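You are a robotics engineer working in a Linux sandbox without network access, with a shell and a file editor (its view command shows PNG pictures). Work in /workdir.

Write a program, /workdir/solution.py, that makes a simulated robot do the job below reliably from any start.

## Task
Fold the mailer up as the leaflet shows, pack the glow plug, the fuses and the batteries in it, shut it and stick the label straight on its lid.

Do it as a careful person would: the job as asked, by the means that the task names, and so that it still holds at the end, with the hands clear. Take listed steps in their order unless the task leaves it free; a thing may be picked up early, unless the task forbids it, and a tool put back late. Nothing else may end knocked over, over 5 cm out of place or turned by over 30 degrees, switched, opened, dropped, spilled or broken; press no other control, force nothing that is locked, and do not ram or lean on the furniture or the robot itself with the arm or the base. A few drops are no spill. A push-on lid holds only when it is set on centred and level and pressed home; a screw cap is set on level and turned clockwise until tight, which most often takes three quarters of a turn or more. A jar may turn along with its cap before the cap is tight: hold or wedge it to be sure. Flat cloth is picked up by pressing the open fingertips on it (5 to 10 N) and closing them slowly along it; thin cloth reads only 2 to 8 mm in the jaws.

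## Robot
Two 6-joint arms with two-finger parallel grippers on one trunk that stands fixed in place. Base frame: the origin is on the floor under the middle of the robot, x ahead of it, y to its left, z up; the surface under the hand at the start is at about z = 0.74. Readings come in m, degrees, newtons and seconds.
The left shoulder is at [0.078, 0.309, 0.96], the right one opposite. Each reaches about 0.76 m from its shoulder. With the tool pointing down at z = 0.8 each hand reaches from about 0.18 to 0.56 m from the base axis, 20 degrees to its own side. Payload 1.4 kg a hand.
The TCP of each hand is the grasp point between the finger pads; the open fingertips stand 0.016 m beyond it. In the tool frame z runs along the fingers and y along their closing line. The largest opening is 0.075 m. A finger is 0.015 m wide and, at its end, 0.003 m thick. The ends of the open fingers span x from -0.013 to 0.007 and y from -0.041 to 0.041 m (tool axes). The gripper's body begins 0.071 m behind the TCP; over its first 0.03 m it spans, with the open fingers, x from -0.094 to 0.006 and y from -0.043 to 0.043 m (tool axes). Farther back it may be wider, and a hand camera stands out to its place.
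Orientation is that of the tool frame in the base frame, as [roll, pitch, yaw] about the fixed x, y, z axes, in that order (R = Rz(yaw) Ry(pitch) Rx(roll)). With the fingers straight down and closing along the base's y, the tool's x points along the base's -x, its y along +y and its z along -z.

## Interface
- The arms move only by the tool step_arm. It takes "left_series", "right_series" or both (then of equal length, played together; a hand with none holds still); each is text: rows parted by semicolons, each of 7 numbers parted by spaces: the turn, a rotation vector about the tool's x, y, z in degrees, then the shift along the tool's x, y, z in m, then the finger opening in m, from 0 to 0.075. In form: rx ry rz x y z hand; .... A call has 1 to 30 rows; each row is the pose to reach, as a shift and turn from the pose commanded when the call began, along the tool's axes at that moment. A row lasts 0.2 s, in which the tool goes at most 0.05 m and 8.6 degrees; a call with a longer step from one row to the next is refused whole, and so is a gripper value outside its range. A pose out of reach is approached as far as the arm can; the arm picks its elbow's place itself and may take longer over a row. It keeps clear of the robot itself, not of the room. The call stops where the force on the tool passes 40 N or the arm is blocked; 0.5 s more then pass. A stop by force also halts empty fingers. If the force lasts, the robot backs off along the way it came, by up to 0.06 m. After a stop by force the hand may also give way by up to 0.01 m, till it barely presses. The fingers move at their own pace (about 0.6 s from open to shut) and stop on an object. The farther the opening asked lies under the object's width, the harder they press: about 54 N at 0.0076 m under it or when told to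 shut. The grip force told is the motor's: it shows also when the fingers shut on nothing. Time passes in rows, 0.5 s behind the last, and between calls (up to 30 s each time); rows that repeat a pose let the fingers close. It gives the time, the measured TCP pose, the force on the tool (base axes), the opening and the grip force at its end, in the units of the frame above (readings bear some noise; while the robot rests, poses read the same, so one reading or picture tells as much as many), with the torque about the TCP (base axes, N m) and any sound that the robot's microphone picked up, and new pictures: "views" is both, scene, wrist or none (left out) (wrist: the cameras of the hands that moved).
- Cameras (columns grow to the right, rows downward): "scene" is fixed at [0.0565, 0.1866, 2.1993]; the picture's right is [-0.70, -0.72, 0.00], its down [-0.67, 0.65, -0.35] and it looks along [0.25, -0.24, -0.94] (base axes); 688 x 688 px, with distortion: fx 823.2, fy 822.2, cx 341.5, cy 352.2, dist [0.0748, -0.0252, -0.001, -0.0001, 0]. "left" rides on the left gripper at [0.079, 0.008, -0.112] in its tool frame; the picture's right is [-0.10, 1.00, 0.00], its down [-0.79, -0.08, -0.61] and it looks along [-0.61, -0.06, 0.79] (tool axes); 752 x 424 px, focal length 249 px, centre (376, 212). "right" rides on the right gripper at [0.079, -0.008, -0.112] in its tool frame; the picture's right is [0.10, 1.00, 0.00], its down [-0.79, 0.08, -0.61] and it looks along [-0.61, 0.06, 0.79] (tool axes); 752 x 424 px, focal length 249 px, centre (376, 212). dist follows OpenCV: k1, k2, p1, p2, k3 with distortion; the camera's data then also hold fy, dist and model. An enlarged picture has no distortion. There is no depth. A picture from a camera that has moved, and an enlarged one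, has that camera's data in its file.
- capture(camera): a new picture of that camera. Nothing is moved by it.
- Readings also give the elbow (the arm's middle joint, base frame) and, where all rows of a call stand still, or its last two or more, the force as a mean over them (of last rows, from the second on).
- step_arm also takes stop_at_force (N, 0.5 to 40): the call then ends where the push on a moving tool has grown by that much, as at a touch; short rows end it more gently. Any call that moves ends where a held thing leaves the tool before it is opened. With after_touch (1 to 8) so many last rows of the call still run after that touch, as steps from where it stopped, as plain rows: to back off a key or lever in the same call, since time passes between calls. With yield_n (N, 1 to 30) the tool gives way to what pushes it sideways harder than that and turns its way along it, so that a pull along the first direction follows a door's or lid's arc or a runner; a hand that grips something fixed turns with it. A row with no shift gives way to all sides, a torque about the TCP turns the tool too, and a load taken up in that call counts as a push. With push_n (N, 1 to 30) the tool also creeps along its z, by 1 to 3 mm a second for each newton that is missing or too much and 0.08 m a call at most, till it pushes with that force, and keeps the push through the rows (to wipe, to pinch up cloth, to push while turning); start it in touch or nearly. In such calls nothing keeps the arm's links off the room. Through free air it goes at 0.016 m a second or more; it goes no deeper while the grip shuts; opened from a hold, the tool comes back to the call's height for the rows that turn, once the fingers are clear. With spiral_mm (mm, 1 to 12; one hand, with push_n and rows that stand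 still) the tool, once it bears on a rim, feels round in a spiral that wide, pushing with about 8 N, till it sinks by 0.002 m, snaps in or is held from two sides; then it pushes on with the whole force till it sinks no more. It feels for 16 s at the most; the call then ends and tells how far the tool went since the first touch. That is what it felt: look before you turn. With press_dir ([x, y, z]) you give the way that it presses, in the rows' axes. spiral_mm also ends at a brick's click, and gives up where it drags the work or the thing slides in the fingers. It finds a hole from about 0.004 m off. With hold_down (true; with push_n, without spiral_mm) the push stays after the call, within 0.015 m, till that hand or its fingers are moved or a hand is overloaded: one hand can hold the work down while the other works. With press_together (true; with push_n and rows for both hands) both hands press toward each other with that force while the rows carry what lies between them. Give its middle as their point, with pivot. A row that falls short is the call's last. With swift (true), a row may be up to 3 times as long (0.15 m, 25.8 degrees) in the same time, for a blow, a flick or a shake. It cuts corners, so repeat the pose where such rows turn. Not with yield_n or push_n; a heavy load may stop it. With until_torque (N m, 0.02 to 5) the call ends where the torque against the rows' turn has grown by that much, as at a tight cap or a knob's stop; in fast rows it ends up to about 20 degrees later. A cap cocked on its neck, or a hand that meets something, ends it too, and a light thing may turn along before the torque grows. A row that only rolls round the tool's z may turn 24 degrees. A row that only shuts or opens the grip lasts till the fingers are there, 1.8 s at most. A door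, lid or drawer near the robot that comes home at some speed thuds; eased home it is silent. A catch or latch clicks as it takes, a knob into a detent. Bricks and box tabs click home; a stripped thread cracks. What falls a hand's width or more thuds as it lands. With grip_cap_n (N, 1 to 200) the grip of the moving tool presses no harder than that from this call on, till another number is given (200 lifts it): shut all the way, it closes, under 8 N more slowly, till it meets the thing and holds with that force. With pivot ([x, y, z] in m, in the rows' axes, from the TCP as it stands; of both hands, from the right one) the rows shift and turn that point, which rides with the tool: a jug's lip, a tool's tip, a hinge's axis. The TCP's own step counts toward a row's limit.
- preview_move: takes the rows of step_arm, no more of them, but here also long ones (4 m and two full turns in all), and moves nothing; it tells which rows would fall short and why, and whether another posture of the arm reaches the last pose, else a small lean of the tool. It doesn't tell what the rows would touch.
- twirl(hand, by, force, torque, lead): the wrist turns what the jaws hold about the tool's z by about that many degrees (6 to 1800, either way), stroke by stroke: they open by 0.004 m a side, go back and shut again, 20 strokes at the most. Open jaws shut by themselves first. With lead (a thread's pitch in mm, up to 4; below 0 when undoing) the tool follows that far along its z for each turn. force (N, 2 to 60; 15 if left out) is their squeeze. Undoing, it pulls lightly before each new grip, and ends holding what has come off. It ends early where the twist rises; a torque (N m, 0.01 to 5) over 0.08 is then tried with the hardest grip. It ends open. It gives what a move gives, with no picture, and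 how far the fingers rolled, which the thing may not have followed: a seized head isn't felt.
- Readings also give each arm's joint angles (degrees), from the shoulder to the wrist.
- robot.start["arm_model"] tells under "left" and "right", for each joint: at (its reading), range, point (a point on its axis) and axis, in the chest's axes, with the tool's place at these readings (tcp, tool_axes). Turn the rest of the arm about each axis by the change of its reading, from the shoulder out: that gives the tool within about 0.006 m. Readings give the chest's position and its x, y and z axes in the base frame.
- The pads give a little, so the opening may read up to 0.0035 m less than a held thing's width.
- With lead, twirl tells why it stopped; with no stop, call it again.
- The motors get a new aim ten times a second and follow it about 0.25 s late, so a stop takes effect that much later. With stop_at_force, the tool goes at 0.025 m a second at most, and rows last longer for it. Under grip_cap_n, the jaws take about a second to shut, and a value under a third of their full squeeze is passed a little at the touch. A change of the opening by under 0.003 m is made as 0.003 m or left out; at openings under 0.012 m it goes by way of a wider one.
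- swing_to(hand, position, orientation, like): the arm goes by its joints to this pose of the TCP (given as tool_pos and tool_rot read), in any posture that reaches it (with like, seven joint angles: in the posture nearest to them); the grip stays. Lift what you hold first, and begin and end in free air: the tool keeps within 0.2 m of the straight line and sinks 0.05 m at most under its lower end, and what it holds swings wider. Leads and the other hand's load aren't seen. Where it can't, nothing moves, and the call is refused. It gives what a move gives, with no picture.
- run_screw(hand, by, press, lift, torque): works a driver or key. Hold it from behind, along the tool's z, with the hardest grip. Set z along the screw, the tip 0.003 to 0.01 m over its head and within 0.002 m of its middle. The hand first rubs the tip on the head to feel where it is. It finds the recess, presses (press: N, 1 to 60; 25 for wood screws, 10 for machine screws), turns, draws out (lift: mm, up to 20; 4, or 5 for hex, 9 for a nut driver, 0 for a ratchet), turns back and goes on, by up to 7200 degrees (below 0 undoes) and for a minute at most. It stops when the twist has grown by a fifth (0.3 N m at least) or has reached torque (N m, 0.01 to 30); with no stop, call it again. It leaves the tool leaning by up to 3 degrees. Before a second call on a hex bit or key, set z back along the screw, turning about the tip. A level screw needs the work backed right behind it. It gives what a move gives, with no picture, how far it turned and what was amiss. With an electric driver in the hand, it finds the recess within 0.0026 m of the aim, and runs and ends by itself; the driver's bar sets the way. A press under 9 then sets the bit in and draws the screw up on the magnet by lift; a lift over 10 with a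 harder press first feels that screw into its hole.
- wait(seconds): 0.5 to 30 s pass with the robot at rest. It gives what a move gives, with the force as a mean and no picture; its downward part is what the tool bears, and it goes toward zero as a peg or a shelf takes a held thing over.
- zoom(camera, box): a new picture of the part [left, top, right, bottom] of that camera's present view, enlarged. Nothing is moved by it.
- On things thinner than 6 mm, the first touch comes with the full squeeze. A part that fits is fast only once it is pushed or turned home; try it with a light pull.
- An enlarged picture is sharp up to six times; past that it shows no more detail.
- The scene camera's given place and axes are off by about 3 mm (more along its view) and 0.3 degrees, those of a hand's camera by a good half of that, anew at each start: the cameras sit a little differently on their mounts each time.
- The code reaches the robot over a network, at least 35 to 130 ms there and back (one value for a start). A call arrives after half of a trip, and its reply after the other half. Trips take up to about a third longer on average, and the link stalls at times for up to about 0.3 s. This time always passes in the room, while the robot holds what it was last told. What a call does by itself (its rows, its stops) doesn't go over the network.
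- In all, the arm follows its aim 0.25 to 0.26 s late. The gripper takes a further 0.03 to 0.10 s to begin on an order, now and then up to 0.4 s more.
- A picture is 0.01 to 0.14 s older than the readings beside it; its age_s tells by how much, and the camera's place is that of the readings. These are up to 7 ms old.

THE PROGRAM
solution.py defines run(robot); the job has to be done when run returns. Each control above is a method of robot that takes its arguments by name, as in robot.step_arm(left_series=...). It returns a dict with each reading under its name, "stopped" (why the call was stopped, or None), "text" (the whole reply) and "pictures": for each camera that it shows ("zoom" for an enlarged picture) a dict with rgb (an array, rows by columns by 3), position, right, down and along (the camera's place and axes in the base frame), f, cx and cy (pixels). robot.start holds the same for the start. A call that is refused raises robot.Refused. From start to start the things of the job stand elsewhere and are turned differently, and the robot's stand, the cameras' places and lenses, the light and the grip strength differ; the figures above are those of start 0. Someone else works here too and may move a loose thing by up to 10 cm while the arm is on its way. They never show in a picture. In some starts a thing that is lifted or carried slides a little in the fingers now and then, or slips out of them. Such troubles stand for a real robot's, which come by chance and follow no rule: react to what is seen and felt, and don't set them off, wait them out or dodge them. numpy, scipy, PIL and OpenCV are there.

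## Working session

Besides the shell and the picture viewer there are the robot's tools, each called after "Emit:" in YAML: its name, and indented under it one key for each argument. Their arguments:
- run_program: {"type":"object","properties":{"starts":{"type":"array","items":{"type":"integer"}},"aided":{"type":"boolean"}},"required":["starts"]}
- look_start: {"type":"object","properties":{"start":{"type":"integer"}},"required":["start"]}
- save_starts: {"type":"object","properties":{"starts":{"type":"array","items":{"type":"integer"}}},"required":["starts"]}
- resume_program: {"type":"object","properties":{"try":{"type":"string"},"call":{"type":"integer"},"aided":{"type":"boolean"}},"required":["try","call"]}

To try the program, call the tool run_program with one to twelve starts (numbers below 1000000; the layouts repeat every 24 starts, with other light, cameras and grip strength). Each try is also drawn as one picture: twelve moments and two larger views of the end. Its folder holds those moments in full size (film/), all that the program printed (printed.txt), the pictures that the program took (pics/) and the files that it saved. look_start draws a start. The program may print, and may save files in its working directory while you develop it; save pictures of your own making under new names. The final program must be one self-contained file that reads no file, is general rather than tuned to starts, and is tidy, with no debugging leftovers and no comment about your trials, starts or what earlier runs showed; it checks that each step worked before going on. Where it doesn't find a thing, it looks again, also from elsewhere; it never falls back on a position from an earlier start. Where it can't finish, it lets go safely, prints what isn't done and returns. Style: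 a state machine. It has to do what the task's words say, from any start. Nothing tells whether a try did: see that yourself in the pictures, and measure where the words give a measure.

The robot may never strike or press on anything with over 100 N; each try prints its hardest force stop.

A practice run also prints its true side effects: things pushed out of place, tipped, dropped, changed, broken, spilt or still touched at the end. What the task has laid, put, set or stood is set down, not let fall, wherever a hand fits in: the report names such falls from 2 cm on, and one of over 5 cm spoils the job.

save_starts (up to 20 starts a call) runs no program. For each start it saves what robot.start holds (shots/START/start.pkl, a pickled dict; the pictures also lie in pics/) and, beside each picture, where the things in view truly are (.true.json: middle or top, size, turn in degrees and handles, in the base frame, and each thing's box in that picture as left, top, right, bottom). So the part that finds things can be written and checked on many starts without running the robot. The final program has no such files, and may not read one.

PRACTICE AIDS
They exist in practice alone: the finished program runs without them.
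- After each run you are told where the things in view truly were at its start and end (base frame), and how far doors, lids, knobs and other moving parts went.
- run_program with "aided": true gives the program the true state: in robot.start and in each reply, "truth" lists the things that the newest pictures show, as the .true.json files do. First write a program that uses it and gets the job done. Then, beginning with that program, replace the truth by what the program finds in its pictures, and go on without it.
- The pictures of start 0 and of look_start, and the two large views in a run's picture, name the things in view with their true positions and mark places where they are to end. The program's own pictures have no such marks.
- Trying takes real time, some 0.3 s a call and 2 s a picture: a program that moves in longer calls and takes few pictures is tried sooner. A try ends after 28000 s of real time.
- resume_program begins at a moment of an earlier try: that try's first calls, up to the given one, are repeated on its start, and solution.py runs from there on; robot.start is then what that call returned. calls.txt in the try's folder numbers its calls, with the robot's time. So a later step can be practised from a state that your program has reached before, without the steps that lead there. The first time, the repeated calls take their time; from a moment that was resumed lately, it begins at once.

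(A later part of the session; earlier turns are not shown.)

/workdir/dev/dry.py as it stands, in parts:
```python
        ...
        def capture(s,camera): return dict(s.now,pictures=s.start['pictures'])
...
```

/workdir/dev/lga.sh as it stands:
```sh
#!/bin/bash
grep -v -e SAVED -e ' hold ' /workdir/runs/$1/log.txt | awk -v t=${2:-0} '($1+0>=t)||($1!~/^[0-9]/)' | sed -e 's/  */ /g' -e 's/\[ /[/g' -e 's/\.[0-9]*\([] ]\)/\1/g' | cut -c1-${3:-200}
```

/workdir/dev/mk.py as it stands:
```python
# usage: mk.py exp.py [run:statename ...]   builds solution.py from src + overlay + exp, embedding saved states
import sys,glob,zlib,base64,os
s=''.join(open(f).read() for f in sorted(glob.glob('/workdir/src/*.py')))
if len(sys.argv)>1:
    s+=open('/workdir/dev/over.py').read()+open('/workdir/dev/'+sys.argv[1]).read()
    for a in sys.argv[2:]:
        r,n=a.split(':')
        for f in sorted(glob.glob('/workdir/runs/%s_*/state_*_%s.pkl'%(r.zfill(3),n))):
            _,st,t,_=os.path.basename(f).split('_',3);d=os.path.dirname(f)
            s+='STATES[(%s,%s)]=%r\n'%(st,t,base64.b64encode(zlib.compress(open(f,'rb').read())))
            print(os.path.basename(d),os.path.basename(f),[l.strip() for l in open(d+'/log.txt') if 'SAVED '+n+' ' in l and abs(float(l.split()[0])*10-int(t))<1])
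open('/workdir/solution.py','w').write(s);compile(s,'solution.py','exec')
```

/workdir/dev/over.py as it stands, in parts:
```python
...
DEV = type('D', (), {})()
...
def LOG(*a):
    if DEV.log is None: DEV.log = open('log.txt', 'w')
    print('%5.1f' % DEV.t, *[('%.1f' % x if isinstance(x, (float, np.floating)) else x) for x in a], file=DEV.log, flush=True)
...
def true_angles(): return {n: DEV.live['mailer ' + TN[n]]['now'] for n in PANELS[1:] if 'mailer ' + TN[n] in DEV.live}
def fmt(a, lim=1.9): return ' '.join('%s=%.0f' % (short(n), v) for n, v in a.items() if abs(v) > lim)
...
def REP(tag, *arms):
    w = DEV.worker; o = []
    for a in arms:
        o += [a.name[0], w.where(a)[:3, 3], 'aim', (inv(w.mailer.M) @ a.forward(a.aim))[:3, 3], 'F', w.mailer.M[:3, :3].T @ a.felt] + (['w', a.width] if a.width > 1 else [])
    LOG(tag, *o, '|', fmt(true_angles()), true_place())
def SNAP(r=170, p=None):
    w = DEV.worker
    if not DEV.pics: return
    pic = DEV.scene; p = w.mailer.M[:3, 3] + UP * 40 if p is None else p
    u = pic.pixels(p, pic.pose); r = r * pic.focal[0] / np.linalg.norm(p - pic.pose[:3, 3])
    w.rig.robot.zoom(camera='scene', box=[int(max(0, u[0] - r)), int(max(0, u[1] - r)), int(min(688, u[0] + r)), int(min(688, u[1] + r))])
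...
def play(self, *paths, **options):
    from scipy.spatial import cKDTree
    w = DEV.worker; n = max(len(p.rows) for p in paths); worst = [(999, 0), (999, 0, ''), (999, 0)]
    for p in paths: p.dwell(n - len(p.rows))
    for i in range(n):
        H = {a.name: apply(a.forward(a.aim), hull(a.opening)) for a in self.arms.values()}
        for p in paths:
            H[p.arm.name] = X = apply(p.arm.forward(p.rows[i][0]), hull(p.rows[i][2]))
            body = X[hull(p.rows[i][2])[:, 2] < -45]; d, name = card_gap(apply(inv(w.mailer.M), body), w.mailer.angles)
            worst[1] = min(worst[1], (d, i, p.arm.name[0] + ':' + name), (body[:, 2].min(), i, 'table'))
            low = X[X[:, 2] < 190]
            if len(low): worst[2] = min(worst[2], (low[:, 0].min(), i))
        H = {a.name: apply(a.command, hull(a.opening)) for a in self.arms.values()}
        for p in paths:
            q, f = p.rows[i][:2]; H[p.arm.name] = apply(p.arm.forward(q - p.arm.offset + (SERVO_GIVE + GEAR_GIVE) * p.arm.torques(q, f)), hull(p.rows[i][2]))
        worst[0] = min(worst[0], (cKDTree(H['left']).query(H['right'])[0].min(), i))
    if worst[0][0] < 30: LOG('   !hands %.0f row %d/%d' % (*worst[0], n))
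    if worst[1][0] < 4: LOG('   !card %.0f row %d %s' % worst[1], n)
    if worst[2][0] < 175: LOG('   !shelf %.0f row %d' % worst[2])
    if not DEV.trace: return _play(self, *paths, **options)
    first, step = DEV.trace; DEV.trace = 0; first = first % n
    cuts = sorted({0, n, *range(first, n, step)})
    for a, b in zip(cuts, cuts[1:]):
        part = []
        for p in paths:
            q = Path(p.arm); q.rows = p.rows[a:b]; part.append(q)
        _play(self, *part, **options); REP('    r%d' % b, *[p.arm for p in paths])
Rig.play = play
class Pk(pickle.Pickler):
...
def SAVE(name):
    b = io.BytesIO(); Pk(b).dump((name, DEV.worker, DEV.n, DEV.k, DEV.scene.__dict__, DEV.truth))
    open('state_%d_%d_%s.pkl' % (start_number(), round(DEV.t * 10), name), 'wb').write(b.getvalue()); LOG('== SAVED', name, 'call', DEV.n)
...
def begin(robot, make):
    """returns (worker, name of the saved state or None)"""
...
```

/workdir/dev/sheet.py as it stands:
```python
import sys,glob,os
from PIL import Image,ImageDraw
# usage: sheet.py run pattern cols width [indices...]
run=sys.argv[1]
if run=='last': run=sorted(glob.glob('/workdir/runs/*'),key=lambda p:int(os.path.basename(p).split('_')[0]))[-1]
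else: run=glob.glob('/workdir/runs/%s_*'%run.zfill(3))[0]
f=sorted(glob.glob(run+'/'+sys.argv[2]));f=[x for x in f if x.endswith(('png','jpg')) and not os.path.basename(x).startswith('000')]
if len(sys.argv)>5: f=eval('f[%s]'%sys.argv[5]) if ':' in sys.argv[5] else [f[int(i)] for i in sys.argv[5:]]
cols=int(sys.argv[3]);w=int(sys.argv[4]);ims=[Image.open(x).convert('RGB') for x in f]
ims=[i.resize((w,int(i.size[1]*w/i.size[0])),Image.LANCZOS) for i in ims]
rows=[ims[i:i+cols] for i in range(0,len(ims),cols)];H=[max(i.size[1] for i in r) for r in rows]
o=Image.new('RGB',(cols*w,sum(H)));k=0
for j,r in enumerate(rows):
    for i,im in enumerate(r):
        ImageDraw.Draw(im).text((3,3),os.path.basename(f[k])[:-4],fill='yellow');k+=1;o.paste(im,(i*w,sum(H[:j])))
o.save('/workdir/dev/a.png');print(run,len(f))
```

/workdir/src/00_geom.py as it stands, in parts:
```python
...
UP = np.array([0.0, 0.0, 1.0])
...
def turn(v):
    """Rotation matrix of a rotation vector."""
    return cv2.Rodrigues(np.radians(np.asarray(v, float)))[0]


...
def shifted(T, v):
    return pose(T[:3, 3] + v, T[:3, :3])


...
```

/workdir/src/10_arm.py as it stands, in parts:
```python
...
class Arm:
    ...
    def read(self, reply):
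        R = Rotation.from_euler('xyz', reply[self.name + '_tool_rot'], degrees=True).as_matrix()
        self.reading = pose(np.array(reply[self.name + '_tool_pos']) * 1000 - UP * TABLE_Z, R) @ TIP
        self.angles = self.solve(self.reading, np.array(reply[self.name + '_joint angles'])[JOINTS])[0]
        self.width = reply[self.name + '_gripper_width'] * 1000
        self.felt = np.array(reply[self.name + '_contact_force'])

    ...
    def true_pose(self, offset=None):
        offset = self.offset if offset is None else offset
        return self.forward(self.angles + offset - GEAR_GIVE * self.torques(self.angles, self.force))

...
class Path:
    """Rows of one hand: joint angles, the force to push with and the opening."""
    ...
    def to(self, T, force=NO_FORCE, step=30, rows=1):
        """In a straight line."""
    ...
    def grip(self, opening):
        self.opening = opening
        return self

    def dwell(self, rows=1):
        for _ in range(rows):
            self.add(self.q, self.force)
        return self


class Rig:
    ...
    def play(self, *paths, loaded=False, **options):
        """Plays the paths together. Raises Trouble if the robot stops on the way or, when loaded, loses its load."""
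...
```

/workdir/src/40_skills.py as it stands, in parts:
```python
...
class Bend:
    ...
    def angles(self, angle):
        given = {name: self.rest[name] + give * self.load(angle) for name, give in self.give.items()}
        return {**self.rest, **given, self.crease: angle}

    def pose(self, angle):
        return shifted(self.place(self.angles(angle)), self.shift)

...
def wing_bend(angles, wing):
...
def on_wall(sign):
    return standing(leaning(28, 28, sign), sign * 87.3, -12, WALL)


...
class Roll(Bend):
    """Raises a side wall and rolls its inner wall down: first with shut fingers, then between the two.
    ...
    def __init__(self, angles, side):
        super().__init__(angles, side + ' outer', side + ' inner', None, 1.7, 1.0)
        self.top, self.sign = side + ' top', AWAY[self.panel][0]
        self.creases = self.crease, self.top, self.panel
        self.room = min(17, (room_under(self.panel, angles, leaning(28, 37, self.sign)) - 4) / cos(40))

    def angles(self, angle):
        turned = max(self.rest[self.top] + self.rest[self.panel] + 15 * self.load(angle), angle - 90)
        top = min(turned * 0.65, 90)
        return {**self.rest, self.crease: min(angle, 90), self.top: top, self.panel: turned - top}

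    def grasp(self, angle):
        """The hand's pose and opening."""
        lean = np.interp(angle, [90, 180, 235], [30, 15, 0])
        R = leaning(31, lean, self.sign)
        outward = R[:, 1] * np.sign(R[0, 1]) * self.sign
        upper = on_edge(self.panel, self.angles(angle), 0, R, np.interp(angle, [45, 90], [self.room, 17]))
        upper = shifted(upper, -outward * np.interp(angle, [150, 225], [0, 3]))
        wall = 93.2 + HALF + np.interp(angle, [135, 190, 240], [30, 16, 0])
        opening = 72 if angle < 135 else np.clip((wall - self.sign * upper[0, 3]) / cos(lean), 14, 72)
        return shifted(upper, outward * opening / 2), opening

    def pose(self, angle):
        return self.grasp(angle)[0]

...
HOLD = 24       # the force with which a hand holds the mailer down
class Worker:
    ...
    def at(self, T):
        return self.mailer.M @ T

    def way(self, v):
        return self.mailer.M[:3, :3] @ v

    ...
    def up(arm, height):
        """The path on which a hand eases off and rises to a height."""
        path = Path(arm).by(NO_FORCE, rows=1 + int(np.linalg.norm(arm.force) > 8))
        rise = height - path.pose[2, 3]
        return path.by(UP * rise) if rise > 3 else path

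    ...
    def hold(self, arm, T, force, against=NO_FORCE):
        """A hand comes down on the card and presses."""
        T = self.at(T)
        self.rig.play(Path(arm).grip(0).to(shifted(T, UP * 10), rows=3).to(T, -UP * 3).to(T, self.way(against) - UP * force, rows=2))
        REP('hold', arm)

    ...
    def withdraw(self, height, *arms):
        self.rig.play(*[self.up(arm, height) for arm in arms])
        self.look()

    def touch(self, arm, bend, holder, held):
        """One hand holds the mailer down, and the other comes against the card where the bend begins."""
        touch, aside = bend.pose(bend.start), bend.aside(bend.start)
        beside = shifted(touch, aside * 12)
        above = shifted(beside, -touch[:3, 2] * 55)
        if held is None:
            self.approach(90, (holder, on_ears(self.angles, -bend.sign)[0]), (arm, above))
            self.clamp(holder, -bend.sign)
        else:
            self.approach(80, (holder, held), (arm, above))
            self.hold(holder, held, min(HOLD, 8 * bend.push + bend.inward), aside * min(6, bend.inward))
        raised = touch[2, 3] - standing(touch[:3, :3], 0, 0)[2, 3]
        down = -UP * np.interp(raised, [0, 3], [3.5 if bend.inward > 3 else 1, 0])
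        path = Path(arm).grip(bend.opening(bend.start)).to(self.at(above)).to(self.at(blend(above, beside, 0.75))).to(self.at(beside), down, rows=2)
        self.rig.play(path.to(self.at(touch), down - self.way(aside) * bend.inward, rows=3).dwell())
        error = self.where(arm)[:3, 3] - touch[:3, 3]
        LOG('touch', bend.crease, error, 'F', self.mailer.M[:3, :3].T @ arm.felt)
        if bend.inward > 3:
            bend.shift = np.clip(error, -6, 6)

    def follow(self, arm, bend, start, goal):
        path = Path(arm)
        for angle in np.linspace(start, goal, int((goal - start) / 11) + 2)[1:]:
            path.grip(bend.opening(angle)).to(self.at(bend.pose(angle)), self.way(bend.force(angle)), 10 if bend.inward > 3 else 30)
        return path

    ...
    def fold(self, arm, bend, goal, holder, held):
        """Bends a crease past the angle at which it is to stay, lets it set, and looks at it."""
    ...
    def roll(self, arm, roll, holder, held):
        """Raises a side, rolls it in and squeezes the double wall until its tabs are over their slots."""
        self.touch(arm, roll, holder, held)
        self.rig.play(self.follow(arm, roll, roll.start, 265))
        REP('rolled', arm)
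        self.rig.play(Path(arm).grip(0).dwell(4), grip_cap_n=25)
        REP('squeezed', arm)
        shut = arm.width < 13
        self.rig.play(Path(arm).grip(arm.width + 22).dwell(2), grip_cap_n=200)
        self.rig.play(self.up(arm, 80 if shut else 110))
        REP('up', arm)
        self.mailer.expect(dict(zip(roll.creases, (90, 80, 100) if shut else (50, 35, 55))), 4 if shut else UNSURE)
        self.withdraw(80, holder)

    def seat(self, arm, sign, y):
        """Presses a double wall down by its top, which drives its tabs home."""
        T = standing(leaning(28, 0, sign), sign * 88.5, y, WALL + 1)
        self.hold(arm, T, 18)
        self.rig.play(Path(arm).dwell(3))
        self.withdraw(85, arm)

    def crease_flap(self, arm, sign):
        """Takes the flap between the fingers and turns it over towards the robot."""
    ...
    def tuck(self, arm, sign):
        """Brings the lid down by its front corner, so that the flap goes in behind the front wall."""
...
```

```bash
cd /workdir; cat > dev/x4.py <<'E'
def experiment(robot):
    w,name=begin(robot,Job);DEV.more=0
    steps=['liftedL','rolledL','seatedL','wingR','wingL','flap','tucked']
    todo=steps[steps.index(name)+1:]
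    def cheat(): w.angles.update(true_angles())
    for s in todo:
        if s=='rolledL':
            r=Roll(w.angles,'left');w.roll(w.left,r,w.right,on_wall(1))
        if s=='seatedL': w.seat(w.left,-1,0)
        if s=='wingR': w.fold(w.right,wing_bend(w.angles,'right wing'),165,w.left,on_wall(-1))
        if s=='wingL': w.fold(w.left,wing_bend(w.angles,'left wing'),165,w.right,on_wall(1))
        if s=='flap': w.crease_flap(w.right,1)
        if s=='tucked': w.tuck(w.right,1)
        SNAP(150,w.at(pose([0,30,80]))[:3,3]);cheat();LOG('--',s,fmt(w.angles));SAVE(s)
E
python3 - <<'E'
import re
f='/workdir/src/40_skills.py';s=open(f).read()
s=s.replace("self.hold(holder, held, min(HOLD, 8 * bend.push + bend.inward), aside * min(6, bend.inward))","self.hold(holder, held, min(HOLD, 10 * bend.push + bend.inward), aside * min(6, 2 + bend.inward))")
open(f,'w').write(s)
E
python3 dev/mk.py x4.py 33:liftedL
```

```text
033_start44 state_44_3520_liftedL.pkl ['352.0 == SAVED liftedL call 231']
```

Emit:
resume_program:
  try: "033_start44"
  call: 231
  aided: true

```text
start 44: the program ran to its end; ended at 433 s after 36 calls; force stops 0; side effects: none; picture: runs/034_start44/film.png
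truly, at the start (base frame, m): mailer middle [0.43, 0.029, 0.741], turned 169.0 degrees; glow plug middle [0.342, 0.237, 0.749], turned 74.0 degrees; mailer inside top [0.43, 0.025, 0.743], turned 169.0 degrees; fuses middle [0.62, 0.158, 0.748], turned -116.0 degrees; batteries middle [0.474, 0.239, 0.748], turned -46.0 degrees; label middle [0.425, -0.518, 0.815], turned -54.0 degrees; mailer right lid wing middle [0.297, -0.119, 0.741], turned to 0.0 degrees (shut 90.0, open 0.0); mailer right back ear middle [0.302, -0.032, 0.741], turned to 0.0 degrees (shut 90.0, open 0.0); mailer lid middle [0.398, -0.138, 0.741], turned to -0.0 degrees (shut 90.0, open 0.0); mailer back wall middle [0.414, -0.056, 0.741], turned to -0.0 degrees (shut 90.0, open 0.0); mailer tuck flap middle [0.383, -0.217, 0.741], turned to -0.0 degrees (shut 90.0, open 0.0); mailer right front ear middle [0.333, 0.133, 0.741], turned to -0.0 degrees (shut 90.0, open 0.0); mailer right outer wall middle [0.31, 0.052, 0.741], turned to -0.0 degrees (shut 90.0, open 0.0); mailer right wall top middle [0.278, 0.058, 0.741], turned to -0.0 degrees (shut 90.0, open 0.0); mailer right inner wall middle [0.247, 0.064, 0.741], turned to -0.0 degrees (shut 90.0, open 0.0); mailer left lid wing middle [0.5, -0.158, 0.741], turned to 0.0 degrees (shut 90.0, open 0.0)
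truly, at the end (base frame, m): mailer middle [0.394, 0.028, 0.741], turned -107.0 degrees; glow plug middle [0.342, 0.237, 0.749], turned 74.0 degrees; mailer inside top [0.398, 0.027, 0.743], turned -107.0 degrees; fuses middle [0.621, 0.165, 0.748], turned -124.0 degrees; batteries middle [0.473, 0.24, 0.748], turned -48.0 degrees; label middle [0.425, -0.518, 0.815], turned -54.0 degrees; mailer left lid wing middle [0.476, 0.112, 0.855], turned to -1.4 degrees (shut 90.0, open 0.0); mailer right lid wing middle [0.413, -0.085, 0.855], turned to 9.4 degrees (shut 90.0, open 0.0); mailer left inner wall middle [0.431, 0.152, 0.807], turned to 37.1 degrees (shut 90.0, open 0.0); mailer left back ear middle [0.451, 0.108, 0.769], turned to 83.9 degrees (shut 90.0, open 0.0); mailer left front ear middle [0.391, 0.125, 0.769], turned to 86.5 degrees (shut 90.0, open 0.0); mailer left wall top middle [0.435, 0.164, 0.778], turned to 45.2 degrees (shut 90.0, open 0.0); mailer left outer wall middle [0.428, 0.141, 0.758], turned to 34.6 degrees (shut 90.0, open 0.0); mailer lid middle [0.446, 0.013, 0.854], turned to 4.1 degrees (shut 90.0, open 0.0); mailer right wall top middle [0.369, -0.058, 0.799], turned to 92.8 degrees (shut 90.0, open 0.0); mailer tuck flap middle [0.434, 0.016, 0.933], turned to 15.8 degrees (shut 90.0, open 0.0)
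truly, parts that move: mailer right lid wing turns from 90 (shut) to 0 (open) degrees: 0 at the start, 0 to 22 on the way, 9.4 at the end; mailer right back ear turns from 90 (shut) to 0 (open) degrees: 0 at the start, 0 to 91.1 on the way, 89.5 at the end; mailer lid turns from 90 (shut) to 0 (open) degrees: -0 at the start, -0 to 12.6 on the way, 4.1 at the end; mailer back wall turns from 90 (shut) to 0 (open) degrees: -0 at the start, -0 to 89.8 on the way, 89.4 at the end; mailer tuck flap turns from 90 (shut) to 0 (open) degrees: -0 at the start, -0 to 15.8 on the way, 15.8 at the end; mailer right front ear turns from 90 (shut) to 0 (open) degrees: -0 at the start, -0 to 91 on the way, 89.5 at the end; mailer right outer wall turns from 90 (shut) to 0 (open) degrees: -0 at the start, -0 to 90.5 on the way, 89.5 at the end; mailer right wall top turns from 90 (shut) to 0 (open) degrees: -0 at the start, -0 to 94.1 on the way, 92.8 at the end
 Trouble('the %s hand cannot reach its place' % self.arm.name)
<run_path>.Trouble: the left hand cannot reach its place
```

```bash
cd /workdir; dev/lga.sh '034*' 0 210; python3 dev/sheet.py 34 'pics/*zoom*' 3 420
```

```text
352 resumed (44, 3520) liftedL
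352 !shelf 172 row 3
354 see39 lr ok 618/124 d0,0,0 Lto=18(22) Lin=13(10)
359 touch left outer [3 -4 0] F [-1 1 2]
359 !card 1 row 4 l:left inner 22
365 rolled l [-92 -2 29] aim [-88 0 20 ] F [-4 -1 8] w 18 | RF=91 RB=91 Rou=90 Rto=93 Rin=86 LF=90 LB=90 Lou=90 Lto=87 Lin=75 @427,0,-91 t0
365 !card 1 row 0 l:left front ear 4
366 squeezed l [-92 -2 29] aim [-88 0 20 ] F [-2 -0 6] w 18 | RF=91 RB=91 Rou=90 Rto=93 Rin=86 LF=90 LB=90 Lou=90 Lto=87 Lin=76 @427,1,-91 t0
369 up l [-84 5 112] aim [-88 -0 110 ] F [0 -0 -2 ] w 40 | RF=91 RB=91 Rou=90 Rto=93 Rin=86 Lto=49 Lin=39 @427,1,-91 t0
371 see40 lr ok 504/76 d0,-0,-0 Lto=33(49) Lin=56(39)
371 -- rolledL fr=89 ba=88 fl=16 RF=90 RB=90 Rou=90 Rto=93 Rin=86 LF=89 LB=84 Lou=50 Lto=49 Lin=39
380 see41 lr FAIL 224/208 d0,0,0 Rto=91(93) Rin=84(86) Lto=80(47) Lin=34(38)
380 see42 lr FAIL 89/360 d0,0,0 Lou=44() Lto=90(47)
380 see43 lr FAIL 109/260 d0,0,0 ba=84() li=-2() fl=13() Lto=79(47)
380 see44 lr ok 360/110 d-14,-18,-2 fl=14() Rou=92(90) LF=90(87) Lou=46() Lin=33(38)
380 -- seatedL fr=91 ba=89 fl=14 RF=90 RB=90 Rou=90 Rto=93 Rin=86 LF=87 LB=82 Lou=46 Lto=48 Lin=38
395 see45 lr ok 509/71 d-0,-0,1 ba=87(88) Rto=89() Rin=89() Lou=35(35) Lto=36(45) Lin=47(37)
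395 !card 2 row 3 l:left inner 6
403 touch right wing [-0 -1 -2] F [0 4 -1]
405 stroke 72/60 off 12 push 2 out 0 r [102 12 111] aim [106 26 113] F [0 3 -1] | fr=91 RB=90 Rto=93 Rwi=8 LF=86 LB=82 Lou=26 Lto=46 Lin=38 @398,25,-105 t0
406 stroke 103/100 off 10 push 1 out -1 r [81 29 124] aim [80 23 116] F [2 2 2] | fr=91 li=11 Rto=93 Rwi=13 LF=86 LB=82 Lou=26 Lto=46 Lin=38 @397,25,-105 t0
407 stroke 131/125 off 14 push 1 out 0 r [67 42 127] aim [63 32 117] F [5 -1 4] | fr=91 li=13 fl=14 Rwi=16 LF=86 LB=82 Lou=26 Lto=46 Lin=38 Lwi=-4 @397,25,-105 t0
409 stroke 181/165 off 22 push 0 out 1 r [55 67 133] aim [48 53 116] F [9 -2 8] | fr=91 li=12 fl=16 Rwi=22 LF=90 LB=83 Lou=27 Lto=46 Lin=38 Lwi=-9 @404,28,-101 t0
412 dwell r [55 68 133] aim [48 53 116] F [9 -2 6] | fr=91 li=12 fl=16 Rwi=22 LF=90 LB=83 Lou=26 Lto=46 Lin=38 Lwi=-9 @404,28,-101 t0
412 !card 1 row 0 r:right wing 9
415 !card 2 row 0 l:left inner 3
417 see46 lr FAIL 118/261 d0,0,0 li=0(4) Rwi=70(9) Lto=113(45) Lin=43(37)
417 see47 lr FAIL 60/425 d0,0,0 Rto=89(93) Rwi=106(9) Lto=33(45) Lin=59(37)
417 see48 lr FAIL 86/353 d0,0,0 Rto=89(93) Rwi=97(9) Lto=83(45) Lin=40(37)
417 see49 lr ok 441/32 d-17,-5,-1 li=6(4) fl=16() Rto=86(93) Rin=91() Rwi=10(9) LB=80(84) Lou=32(35) Lto=39(45) Lin=47(37)
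417 -- wingR fr=93 ba=87 li=4 fl=16 RF=90 RB=90 Rou=90 Rto=93 Rin=91 Rwi=9 LF=86 LB=84 Lou=35 Lto=45 Lin=37
417 TRACE [('run', 1440), ('experiment', 1452), ('fold', 1090), ('touch', 1043), ('approach', 994), ('route', 965), ('swing', 272)] <run_path>.Trouble: the left hand cannot reach its place
/workdir/runs/034_start44 3
```

View /workdir/dev/a.png

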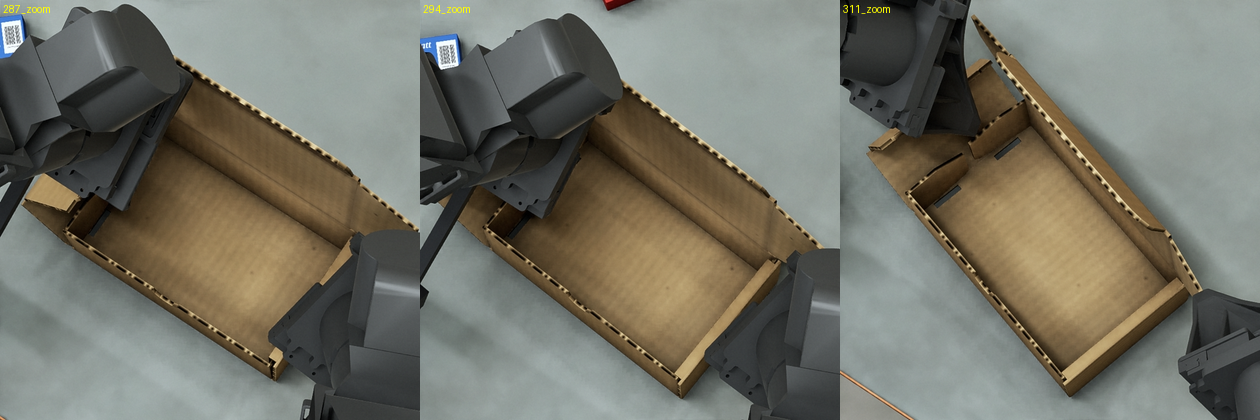

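```bash
cd /workdir; python3 - <<'E'
f='/workdir/src/40_skills.py';s=open(f).read()
s=s.replace("self.room = min(17, (room_under","self.room = min(12, (room_under").replace("np.interp(angle, [45, 90], [self.room, 17])","np.interp(angle, [45, 90], [self.room, 12])")
s=s.replace("top = min(turned * 0.65, 90)","top = min(turned * 0.6, 75)")
a=s.index("        self.rig.play(self.follow(arm, roll, roll.start, 265))");b=s.index("        self.rig.play(self.up(arm, 80 if shut")
s=s[:a]+'''        DEV.trace = (6, 3)
        self.rig.play(self.follow(arm, roll, roll.start, 260))
        REP('rolled', arm)
        T = arm.true_pose()
        self.rig.play(Path(arm).grip(0).to(T).dwell(3))
        REP('squeezed', arm)
        for _ in range(2):
            if arm.width > 13:
                rocked = pose(T[:3, 3], turn(self.way([0, 12 * roll.sign, 0])) @ T[:3, :3])
                self.rig.play(Path(arm).to(rocked).dwell().to(T).dwell())
                REP('rocked', arm)
        shut = arm.width < 13
        self.rig.play(Path(arm).grip(arm.width + 22).dwell(2))
'''+s[b:]
s=s.replace("        self.withdraw(80, holder)\n\n    def seat","        self.withdraw(80, holder)\n        return shut\n\n    def seat")
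open(f,'w').write(s)
E
sed -i "s/r=Roll(w.angles,'left');w.roll(w.left,r,w.right,on_wall(1))/assert w.roll(w.left,Roll(w.angles,'left'),w.right,on_wall(1))/" dev/x4.py
python3 dev/mk.py x4.py 33:liftedL
```

```text
033_start44 state_44_3520_liftedL.pkl ['352.0 == SAVED liftedL call 231']
```

Emit:
resume_program:
  try: "033_start44"
  call: 231
  aided: true

```text
start 44: the program ran to its end; ended at 417 s after 46 calls; force stops 1, the hardest at 40 N; side effects: none; picture: runs/035_start44/film.png
truly, at the start (base frame, m): mailer middle [0.43, 0.029, 0.741], turned 169.0 degrees; glow plug middle [0.342, 0.237, 0.749], turned 74.0 degrees; mailer inside top [0.43, 0.025, 0.743], turned 169.0 degrees; fuses middle [0.62, 0.158, 0.748], turned -116.0 degrees; batteries middle [0.474, 0.239, 0.748], turned -46.0 degrees; label middle [0.425, -0.518, 0.815], turned -54.0 degrees; mailer right lid wing middle [0.297, -0.119, 0.741], turned to 0.0 degrees (shut 90.0, open 0.0); mailer right back ear middle [0.302, -0.032, 0.741], turned to 0.0 degrees (shut 90.0, open 0.0); mailer lid middle [0.398, -0.138, 0.741], turned to -0.0 degrees (shut 90.0, open 0.0); mailer back wall middle [0.414, -0.056, 0.741], turned to -0.0 degrees (shut 90.0, open 0.0); mailer tuck flap middle [0.383, -0.217, 0.741], turned to -0.0 degrees (shut 90.0, open 0.0); mailer right front ear middle [0.333, 0.133, 0.741], turned to -0.0 degrees (shut 90.0, open 0.0); mailer right outer wall middle [0.31, 0.052, 0.741], turned to -0.0 degrees (shut 90.0, open 0.0); mailer right wall top middle [0.278, 0.058, 0.741], turned to -0.0 degrees (shut 90.0, open 0.0); mailer right inner wall middle [0.247, 0.064, 0.741], turned to -0.0 degrees (shut 90.0, open 0.0); mailer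 left lid wing middle [0.5, -0.158, 0.741], turned to 0.0 degrees (shut 90.0, open 0.0)
truly, at the end (base frame, m): mailer middle [0.408, -0.031, 0.742], turned -80.0 degrees; glow plug middle [0.342, 0.237, 0.749], turned 74.0 degrees; mailer inside top [0.412, -0.031, 0.743], turned -80.0 degrees; fuses middle [0.621, 0.165, 0.748], turned -124.0 degrees; batteries middle [0.473, 0.24, 0.748], turned -48.0 degrees; label middle [0.425, -0.518, 0.815], turned -54.0 degrees; mailer right front ear middle [0.392, -0.126, 0.77], turned to 89.5 degrees (shut 90.0, open 0.0); mailer right inner wall middle [0.423, -0.117, 0.77], turned to 85.4 degrees (shut 90.0, open 0.0); mailer right wall top middle [0.424, -0.12, 0.799], turned to 95.0 degrees (shut 90.0, open 0.0); mailer left lid wing middle [0.442, 0.08, 0.855], turned to 0.1 degrees (shut 90.0, open 0.0); mailer right outer wall middle [0.424, -0.123, 0.771], turned to 89.6 degrees (shut 90.0, open 0.0); mailer front wall middle [0.351, -0.041, 0.77], turned to 88.1 degrees (shut 90.0, open 0.0); mailer right back ear middle [0.455, -0.115, 0.769], turned to 89.5 degrees (shut 90.0, open 0.0); mailer back wall middle [0.464, -0.021, 0.771], turned to 90.2 degrees (shut 90.0, open 0.0); mailer left inner wall middle [0.39, 0.071, 0.802], turned to 57.6 degrees (shut 90.0, open 0.0); mailer left wall top middle [0.385, 0.098, 0.788], turned to 52.0 degrees (shut 90.0, open 0.0)
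truly, parts that move: mailer right lid wing turns from 90 (shut) to 0 (open) degrees: 0 at the start, 0 to 10.8 on the way, 10.8 at the end; mailer right back ear turns from 90 (shut) to 0 (open) degrees: 0 at the start, 0 to 91.1 on the way, 89.5 at the end; mailer lid turns from 90 (shut) to 0 (open) degrees: -0 at the start, -0 to 2 on the way, 1.3 at the end; mailer back wall turns from 90 (shut) to 0 (open) degrees: -0 at the start, -0 to 90.2 on the way, 90.2 at the end; mailer tuck flap turns from 90 (shut) to 0 (open) degrees: -0 at the start, -0 to 14.6 on the way, 14.6 at the end; mailer right front ear turns from 90 (shut) to 0 (open) degrees: -0 at the start, -0 to 91.1 on the way, 89.5 at the end; mailer right outer wall turns from 90 (shut) to 0 (open) degrees: -0 at the start, -0 to 90.5 on the way, 89.6 at the end; mailer right wall top turns from 90 (shut) to 0 (open) degrees: -0 at the start, -0 to 95 on the way, 95 at the end
on the tool passed its limit at 40 N (the readings are from after the stop); the commanded pose is now the measured one
```

```bash
cd /workdir; dev/lga.sh '035*' 0 210 | sed -e 's/RF=9. RB=9. Rou=90 Rto=9. Rin=8./R/'; python3 dev/sheet.py 35 'pics/*zoom*' 3 420
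```

```text
352 resumed (44, 3520) liftedL
352 !shelf 172 row 3
354 see39 lr ok 604/119 d0,0,0 Lto=19(22) Lin=13(10)
359 touch left outer [3 -4 1] F [-1 2 1]
361 r6 l [-98 -5 79] aim [-99 -0 81] F [-1 -2 1] w 72 | R LF=90 LB=89 Lou=89 Lto=33 Lin=14 @427,0,-90 t0
362 r9 l [-92 -3 82 ] aim [-97 -0 83] F [-0 -0 -1] w 72 | R LF=90 LB=90 Lou=90 Lto=36 Lin=15 @427,0,-90 t0
364 r12 l [-83 -3 71] aim [-86 -0 73] F [-2 -3 2] w 72 | R LF=90 LB=90 Lou=90 Lto=48 Lin=21 @427,0,-90 t0
366 r15 l [-78 -3 47] aim [-78 -0 52] F [-1 -2 2] w 69 | R LF=90 LB=90 Lou=90 Lto=77 Lin=24 @427,0,-90 t0
367 r18 l [-79 -3 28] aim [-76 -0 33] F [-1 -1 2] w 51 | fr=88 R LF=89 LB=89 Lou=88 Lto=98 Lin=32 @427,0,-90 t0
369 r21 l [-91 -3 23] aim [-82 0 19] F [-2 -3 6] w 24 | R LF=89 LB=89 Lou=89 Lto=98 Lin=62 @427,1,-90 t0
370 r22 l [-91 -2 22] aim [-86 0 17] F [-3 -4 11] w 19 | R LF=91 LB=91 Lou=90 Lto=83 Lin=81 @427,1,-91 t0
370 rolled l [-91 -2 22] aim [-86 0 17] F [-3 -4 11] w 19 | R LF=91 LB=91 Lou=90 Lto=83 Lin=81 @427,1,-91 t0
370 !card 2 row 0 l:left front ear 4
371 squeezed l [-97 -0 25 ] aim [-91 -2 22] F [-0 0 -2] w 9 | R LF=90 LB=90 Lou=90 Lto=69 Lin=111 @429,0,-91 t0
374 up l [-90 7 84] aim [-91 -2 80 ] F [-0 0 -0] w 30 | R LF=89 LB=85 Lto=53 Lin=58 @429,1,-91 t0
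376 see40 lr ok 385/104 d0,-1,-0 fl=13() Lou=86(51) Lto=80(52) Lin=100(58)
376 -- rolledL fr=89 ba=87 fl=13 R LF=89 LB=85 Lou=51 Lto=52 Lin=58
381 see41 lr ok 468/83 d0,-0,-0 Lou=46() Lto=55(53)
381 -- seatedL fr=89 ba=88 fl=13 R LF=89 LB=85 Lou=46 Lto=53 Lin=58
385 see42 lr ok 431/84 d0,0,0 Lou=44(49) Lin=60(58)
391 touch right wing [0 -0 -5] F [0 5 -1]
392 stroke 78/60 off 19 push 2 out 0 r [98 6 109] aim [106 29 113] F [0 3 -1] | Rou=90 Rto=93 Rin=86 Rwi=11 LF=92 LB=90 Lou=49 Lto=57 Lin=64 @428,3,-91 t0
394 stroke 102/100 off 4 push 1 out -1 r [78 23 116] aim [80 26 117 ] F [0 2 -0] | Rou=90 Rto=93 Rin=86 Rwi=11 LF=93 LB=91 Lou=49 Lto=57 Lin=64 @428,3,-91 t0
395 stroke 126/125 off 6 push 1 out -1 r [66 39 121 ] aim [63 35 118] F [1 -2 2] | li=2 fl=15 Rto=93 Rwi=11 LF=93 LB=92 Lou=49 Lto=57 Lin=64 @428,3,-91 t0
397 stroke 165/165 off 4 push 1 out -0 r [52 57 115] aim [48 56 116] F [2 -3 1 ] | fl=15 Rto=93 Rwi=11 LF=94 LB=92 Lou=49 Lto=57 Lin=64 @428,3,-91 t0
400 dwell r [51 58 114] aim [48 56 116] F [2 -2 0] | fl=15 Rto=93 Rwi=11 LF=95 LB=94 Lou=49 Lto=57 Lin=64 @429,3,-91 t0
400 !card 1 row 0 r:right wing 8
404 see43 lr ok 431/77 d0,0,0 fl=19() Rto=89(93) Rin=91() Rwi=14(11) Lto=51(52)
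404 -- wingR fr=88 ba=87 fl=19 RF=90 RB=90 Rou=88 Rto=93 Rin=91 Rwi=11 LF=90 LB=85 Lou=49 Lto=52 Lin=58
409 see44 lr ok 537/53 d1,-0,-0 Rin=91(86) Rwi=17(11)
415 touch left wing [1 -2 -3] F [-0 5 -0]
416 STOPPED stopped in row 6 (right hand): the force on the tool passed its limit at 40 N (the readings are from after the stop); the commanded pose is now the measured one
416 TRACE [('run', 1448), ('experiment', 1460), ('fold', 1091), ('stroke', 1066), ('play', 1415), ('play', 325)] <run_path>.Trouble: stopped in row 6 (right hand): the force on the tool passed its limit at 40 N
/workdir/runs/035_start44 3
```

View /workdir/runs/035_start44/fit/042.jpg

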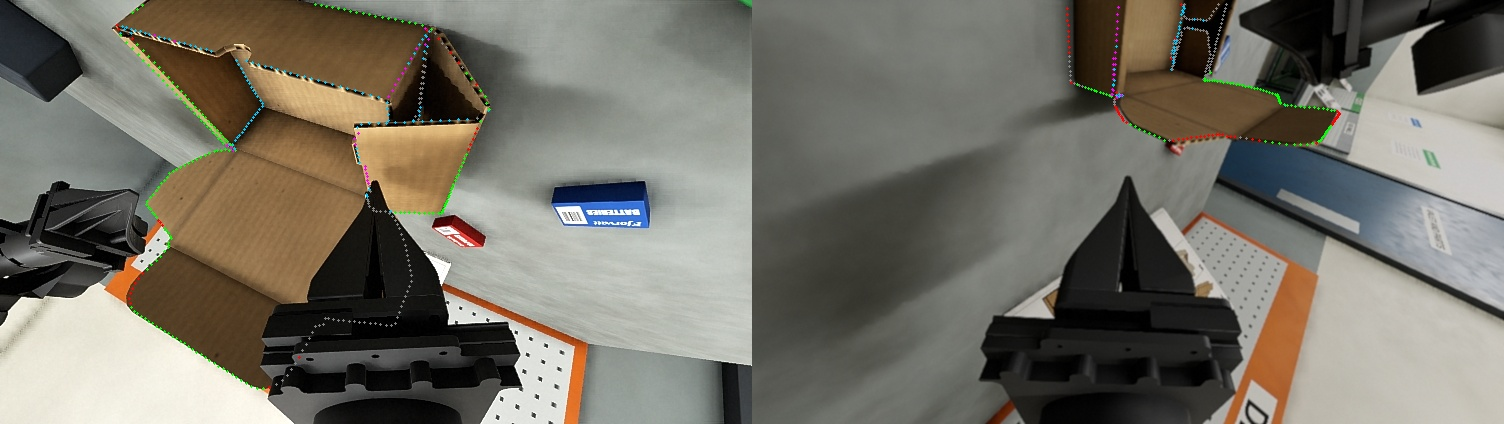

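```bash
cd /workdir; python3 - <<'E'
f='/workdir/src/40_skills.py';s=open(f).read()
s=s.replace("        DEV.trace = (6, 3)\n","")
a=s.index("        for _ in range(2):\n            if arm.width > 13:");b=s.index("        self.rig.play(self.up(arm, 80 if shut")
s=s[:a]+'''        shut = arm.width < 13
        if shut:
            T = arm.true_pose()
            self.rig.play(Path(arm).to(T, -UP * 6).dwell(), grip_cap_n=9)
            REP('light', arm)
            self.rig.play(Path(arm).to(shifted(T, -UP * 6), -UP * 22, rows=4).dwell())
            REP('slid', arm)
        self.rig.play(Path(arm).grip(arm.width + 22).to(arm.true_pose(), -UP * 4 * shut).dwell(2))
        self.rig.cap = 200
'''+s[b:]
s=s.replace("self.rig.play(self.up(arm, 80 if shut else 110))","self.rig.play(self.up(arm, 80 if shut else 110), grip_cap_n=200)").replace("        self.rig.cap = 200\n","")
open(f,'w').write(s)
f='/workdir/dev/over.py';s=open(f).read()
s=s.replace("REP('    r%d' % b, *[p.arm for p in paths])","REP('    r%d' % b, *[p.arm for p in paths])\n        if getattr(DEV, 'cam', 0): self.robot.capture(camera=DEV.cam)")
open(f,'w').write(s)
E
cat > dev/x4.py <<'E'
def experiment(robot):
    w,name=begin(robot,Job);DEV.more=0
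    steps=['liftedL','rolledL','seatedL','wingR','wingL','flap','tucked']
    todo=steps[steps.index(name)+1:]
    def cheat(): w.angles.update(true_angles())
    for s in todo:
        if s=='rolledL':
            w.roll(w.left,Roll(w.angles,'left'),w.right,on_wall(1));cheat();assert w.angles['left top']>65
        if s=='seatedL': w.seat(w.left,-1,0)
        if s=='wingR':
            b=wing_bend(w.angles,'right wing');w.touch(w.right,b,w.left,on_wall(-1));robot.capture(camera='right');robot.capture(camera='left')
            DEV.trace=(1,1);DEV.cam='left';w.rig.play(w.follow(w.right,b,b.start,70));break
        if s=='wingL': w.fold(w.left,wing_bend(w.angles,'left wing'),165,w.right,on_wall(1))
        if s=='flap': w.crease_flap(w.right,1)
        if s=='tucked': w.tuck(w.right,1)
        cheat();LOG('--',s,fmt(w.angles));SAVE(s)
E
python3 dev/mk.py x4.py 33:liftedL
```

```text
033_start44 state_44_3520_liftedL.pkl ['352.0 == SAVED liftedL call 231']
```

Emit:
resume_program:
  try: "033_start44"
  call: 231
  aided: true

```text
start 44: the program ran to its end; ended at 371 s after 12 calls; force stops 0; side effects: none; picture: runs/036_start44/film.png
truly, at the start (base frame, m): mailer middle [0.43, 0.029, 0.741], turned 169.0 degrees; glow plug middle [0.342, 0.237, 0.749], turned 74.0 degrees; mailer inside top [0.43, 0.025, 0.743], turned 169.0 degrees; fuses middle [0.62, 0.158, 0.748], turned -116.0 degrees; batteries middle [0.474, 0.239, 0.748], turned -46.0 degrees; label middle [0.425, -0.518, 0.815], turned -54.0 degrees; mailer right lid wing middle [0.297, -0.119, 0.741], turned to 0.0 degrees (shut 90.0, open 0.0); mailer right back ear middle [0.302, -0.032, 0.741], turned to 0.0 degrees (shut 90.0, open 0.0); mailer lid middle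 [0.398, -0.138, 0.741], turned to -0.0 degrees (shut 90.0, open 0.0); mailer back wall middle [0.414, -0.056, 0.741], turned to -0.0 degrees (shut 90.0, open 0.0); mailer tuck flap middle [0.383, -0.217, 0.741], turned to -0.0 degrees (shut 90.0, open 0.0); mailer right front ear middle [0.333, 0.133, 0.741], turned to -0.0 degrees (shut 90.0, open 0.0); mailer right outer wall middle [0.31, 0.052, 0.741], turned to -0.0 degrees (shut 90.0, open 0.0); mailer right wall top middle [0.278, 0.058, 0.741], turned to -0.0 degrees (shut 90.0, open 0.0); mailer right inner wall middle [0.247, 0.064, 0.741], turned to -0.0 degrees (shut 90.0, open 0.0); mailer left lid wing middle [0.5, -0.158, 0.741], turned to 0.0 degrees (shut 90.0, open 0.0)
truly, at the end (base frame, m): mailer middle [0.428, 0.003, 0.741], turned -91.0 degrees; glow plug middle [0.342, 0.237, 0.749], turned 74.0 degrees; mailer inside top [0.432, 0.003, 0.743], turned -91.0 degrees; fuses middle [0.621, 0.165, 0.748], turned -124.0 degrees; batteries middle [0.473, 0.24, 0.748], turned -48.0 degrees; label middle [0.425, -0.518, 0.815], turned -54.0 degrees; mailer right wall top middle [0.427, -0.087, 0.799], turned to 93.0 degrees (shut 90.0, open 0.0); mailer left inner wall middle [0.43, 0.11, 0.809], turned to 44.5 degrees (shut 90.0, open 0.0); mailer right front ear middle [0.394, -0.087, 0.77], turned to 89.5 degrees (shut 90.0, open 0.0); mailer right outer wall middle [0.427, -0.091, 0.771], turned to 89.5 degrees (shut 90.0, open 0.0); mailer right inner wall middle [0.427, -0.083, 0.771], turned to 86.3 degrees (shut 90.0, open 0.0); mailer left lid wing middle [0.49, 0.105, 0.855], turned to -1.0 degrees (shut 90.0, open 0.0); mailer right lid wing middle [0.486, -0.101, 0.855], turned to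 0.1 degrees (shut 90.0, open 0.0); mailer left wall top middle [0.431, 0.133, 0.789], turned to 50.0 degrees (shut 90.0, open 0.0); mailer left front ear middle [0.397, 0.094, 0.77], turned to 89.0 degrees (shut 90.0, open 0.0); mailer left back ear middle [0.463, 0.095, 0.77], turned to 84.7 degrees (shut 90.0, open 0.0)
truly, parts that move: mailer right lid wing turns from 90 (shut) to 0 (open) degrees: 0 at the start, 0 to 0.1 on the way, 0.1 at the end; mailer right back ear turns from 90 (shut) to 0 (open) degrees: 0 at the start, 0 to 90.4 on the way, 89.5 at the end; mailer lid turns from 90 (shut) to 0 (open) degrees: -0 at the start, -0 to 1.7 on the way, 1.3 at the end; mailer back wall turns from 90 (shut) to 0 (open) degrees: -0 at the start, -0 to 87.8 on the way, 87.8 at the end; mailer tuck flap turns from 90 (shut) to 0 (open) degrees: -0 at the start, -0 to -0 on the way, -0 at the end; mailer right front ear turns from 90 (shut) to 0 (open) degrees: -0 at the start, -0 to 90.4 on the way, 89.5 at the end; mailer right outer wall turns from 90 (shut) to 0 (open) degrees: -0 at the start, -0 to 90.5 on the way, 89.5 at the end; mailer right wall top turns from 90 (shut) to 0 (open) degrees: -0 at the start, -0 to 93.9 on the way, 93 at the end
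']>65
                                                                           ^^^^^^^^^^^^^^^^^^^^^^^
AssertionError
```

```bash
cd /workdir; dev/lga.sh '036*' 0 210 | sed -e 's/RF=9. RB=9. Rou=90 Rto=9. Rin=8./R/'; python3 dev/sheet.py 36 'pics/*png' 3 500 -9:
```

```text
352 resumed (44, 3520) liftedL
352 !shelf 172 row 3
354 see39 lr ok 636/115 d0,0,0 Lto=18(22) Lin=12(10)
359 touch left outer [3 -3 1] F [-1 1 1]
364 rolled l [-92 -3 24] aim [-86 0 17] F [-4 -4 13] w 21 | R LF=90 LB=90 Lou=90 Lto=92 Lin=69 @427,0,-91 t0
364 !card 4 row 0 l:left front ear 4
366 squeezed l [-94 -1 27] aim [-92 -3 24] F [-3 -0 0] w 16 | R LF=90 LB=90 Lou=90 Lto=77 Lin=90 @428,0,-91 t0
368 up l [-89 6 114] aim [-94 -1 110 ] F [0 -0 -0] w 38 | R LF=89 Lto=50 Lin=44 @428,2,-91 t0
370 see40 lr ok 493/73 d0,-1,-0 Rto=89(93) Rin=90(86) Lto=37(50) Lin=58(44)
370 TRACE [('run', 1449), ('experiment', 1458)] AssertionError
/workdir/runs/036_start44 5
```

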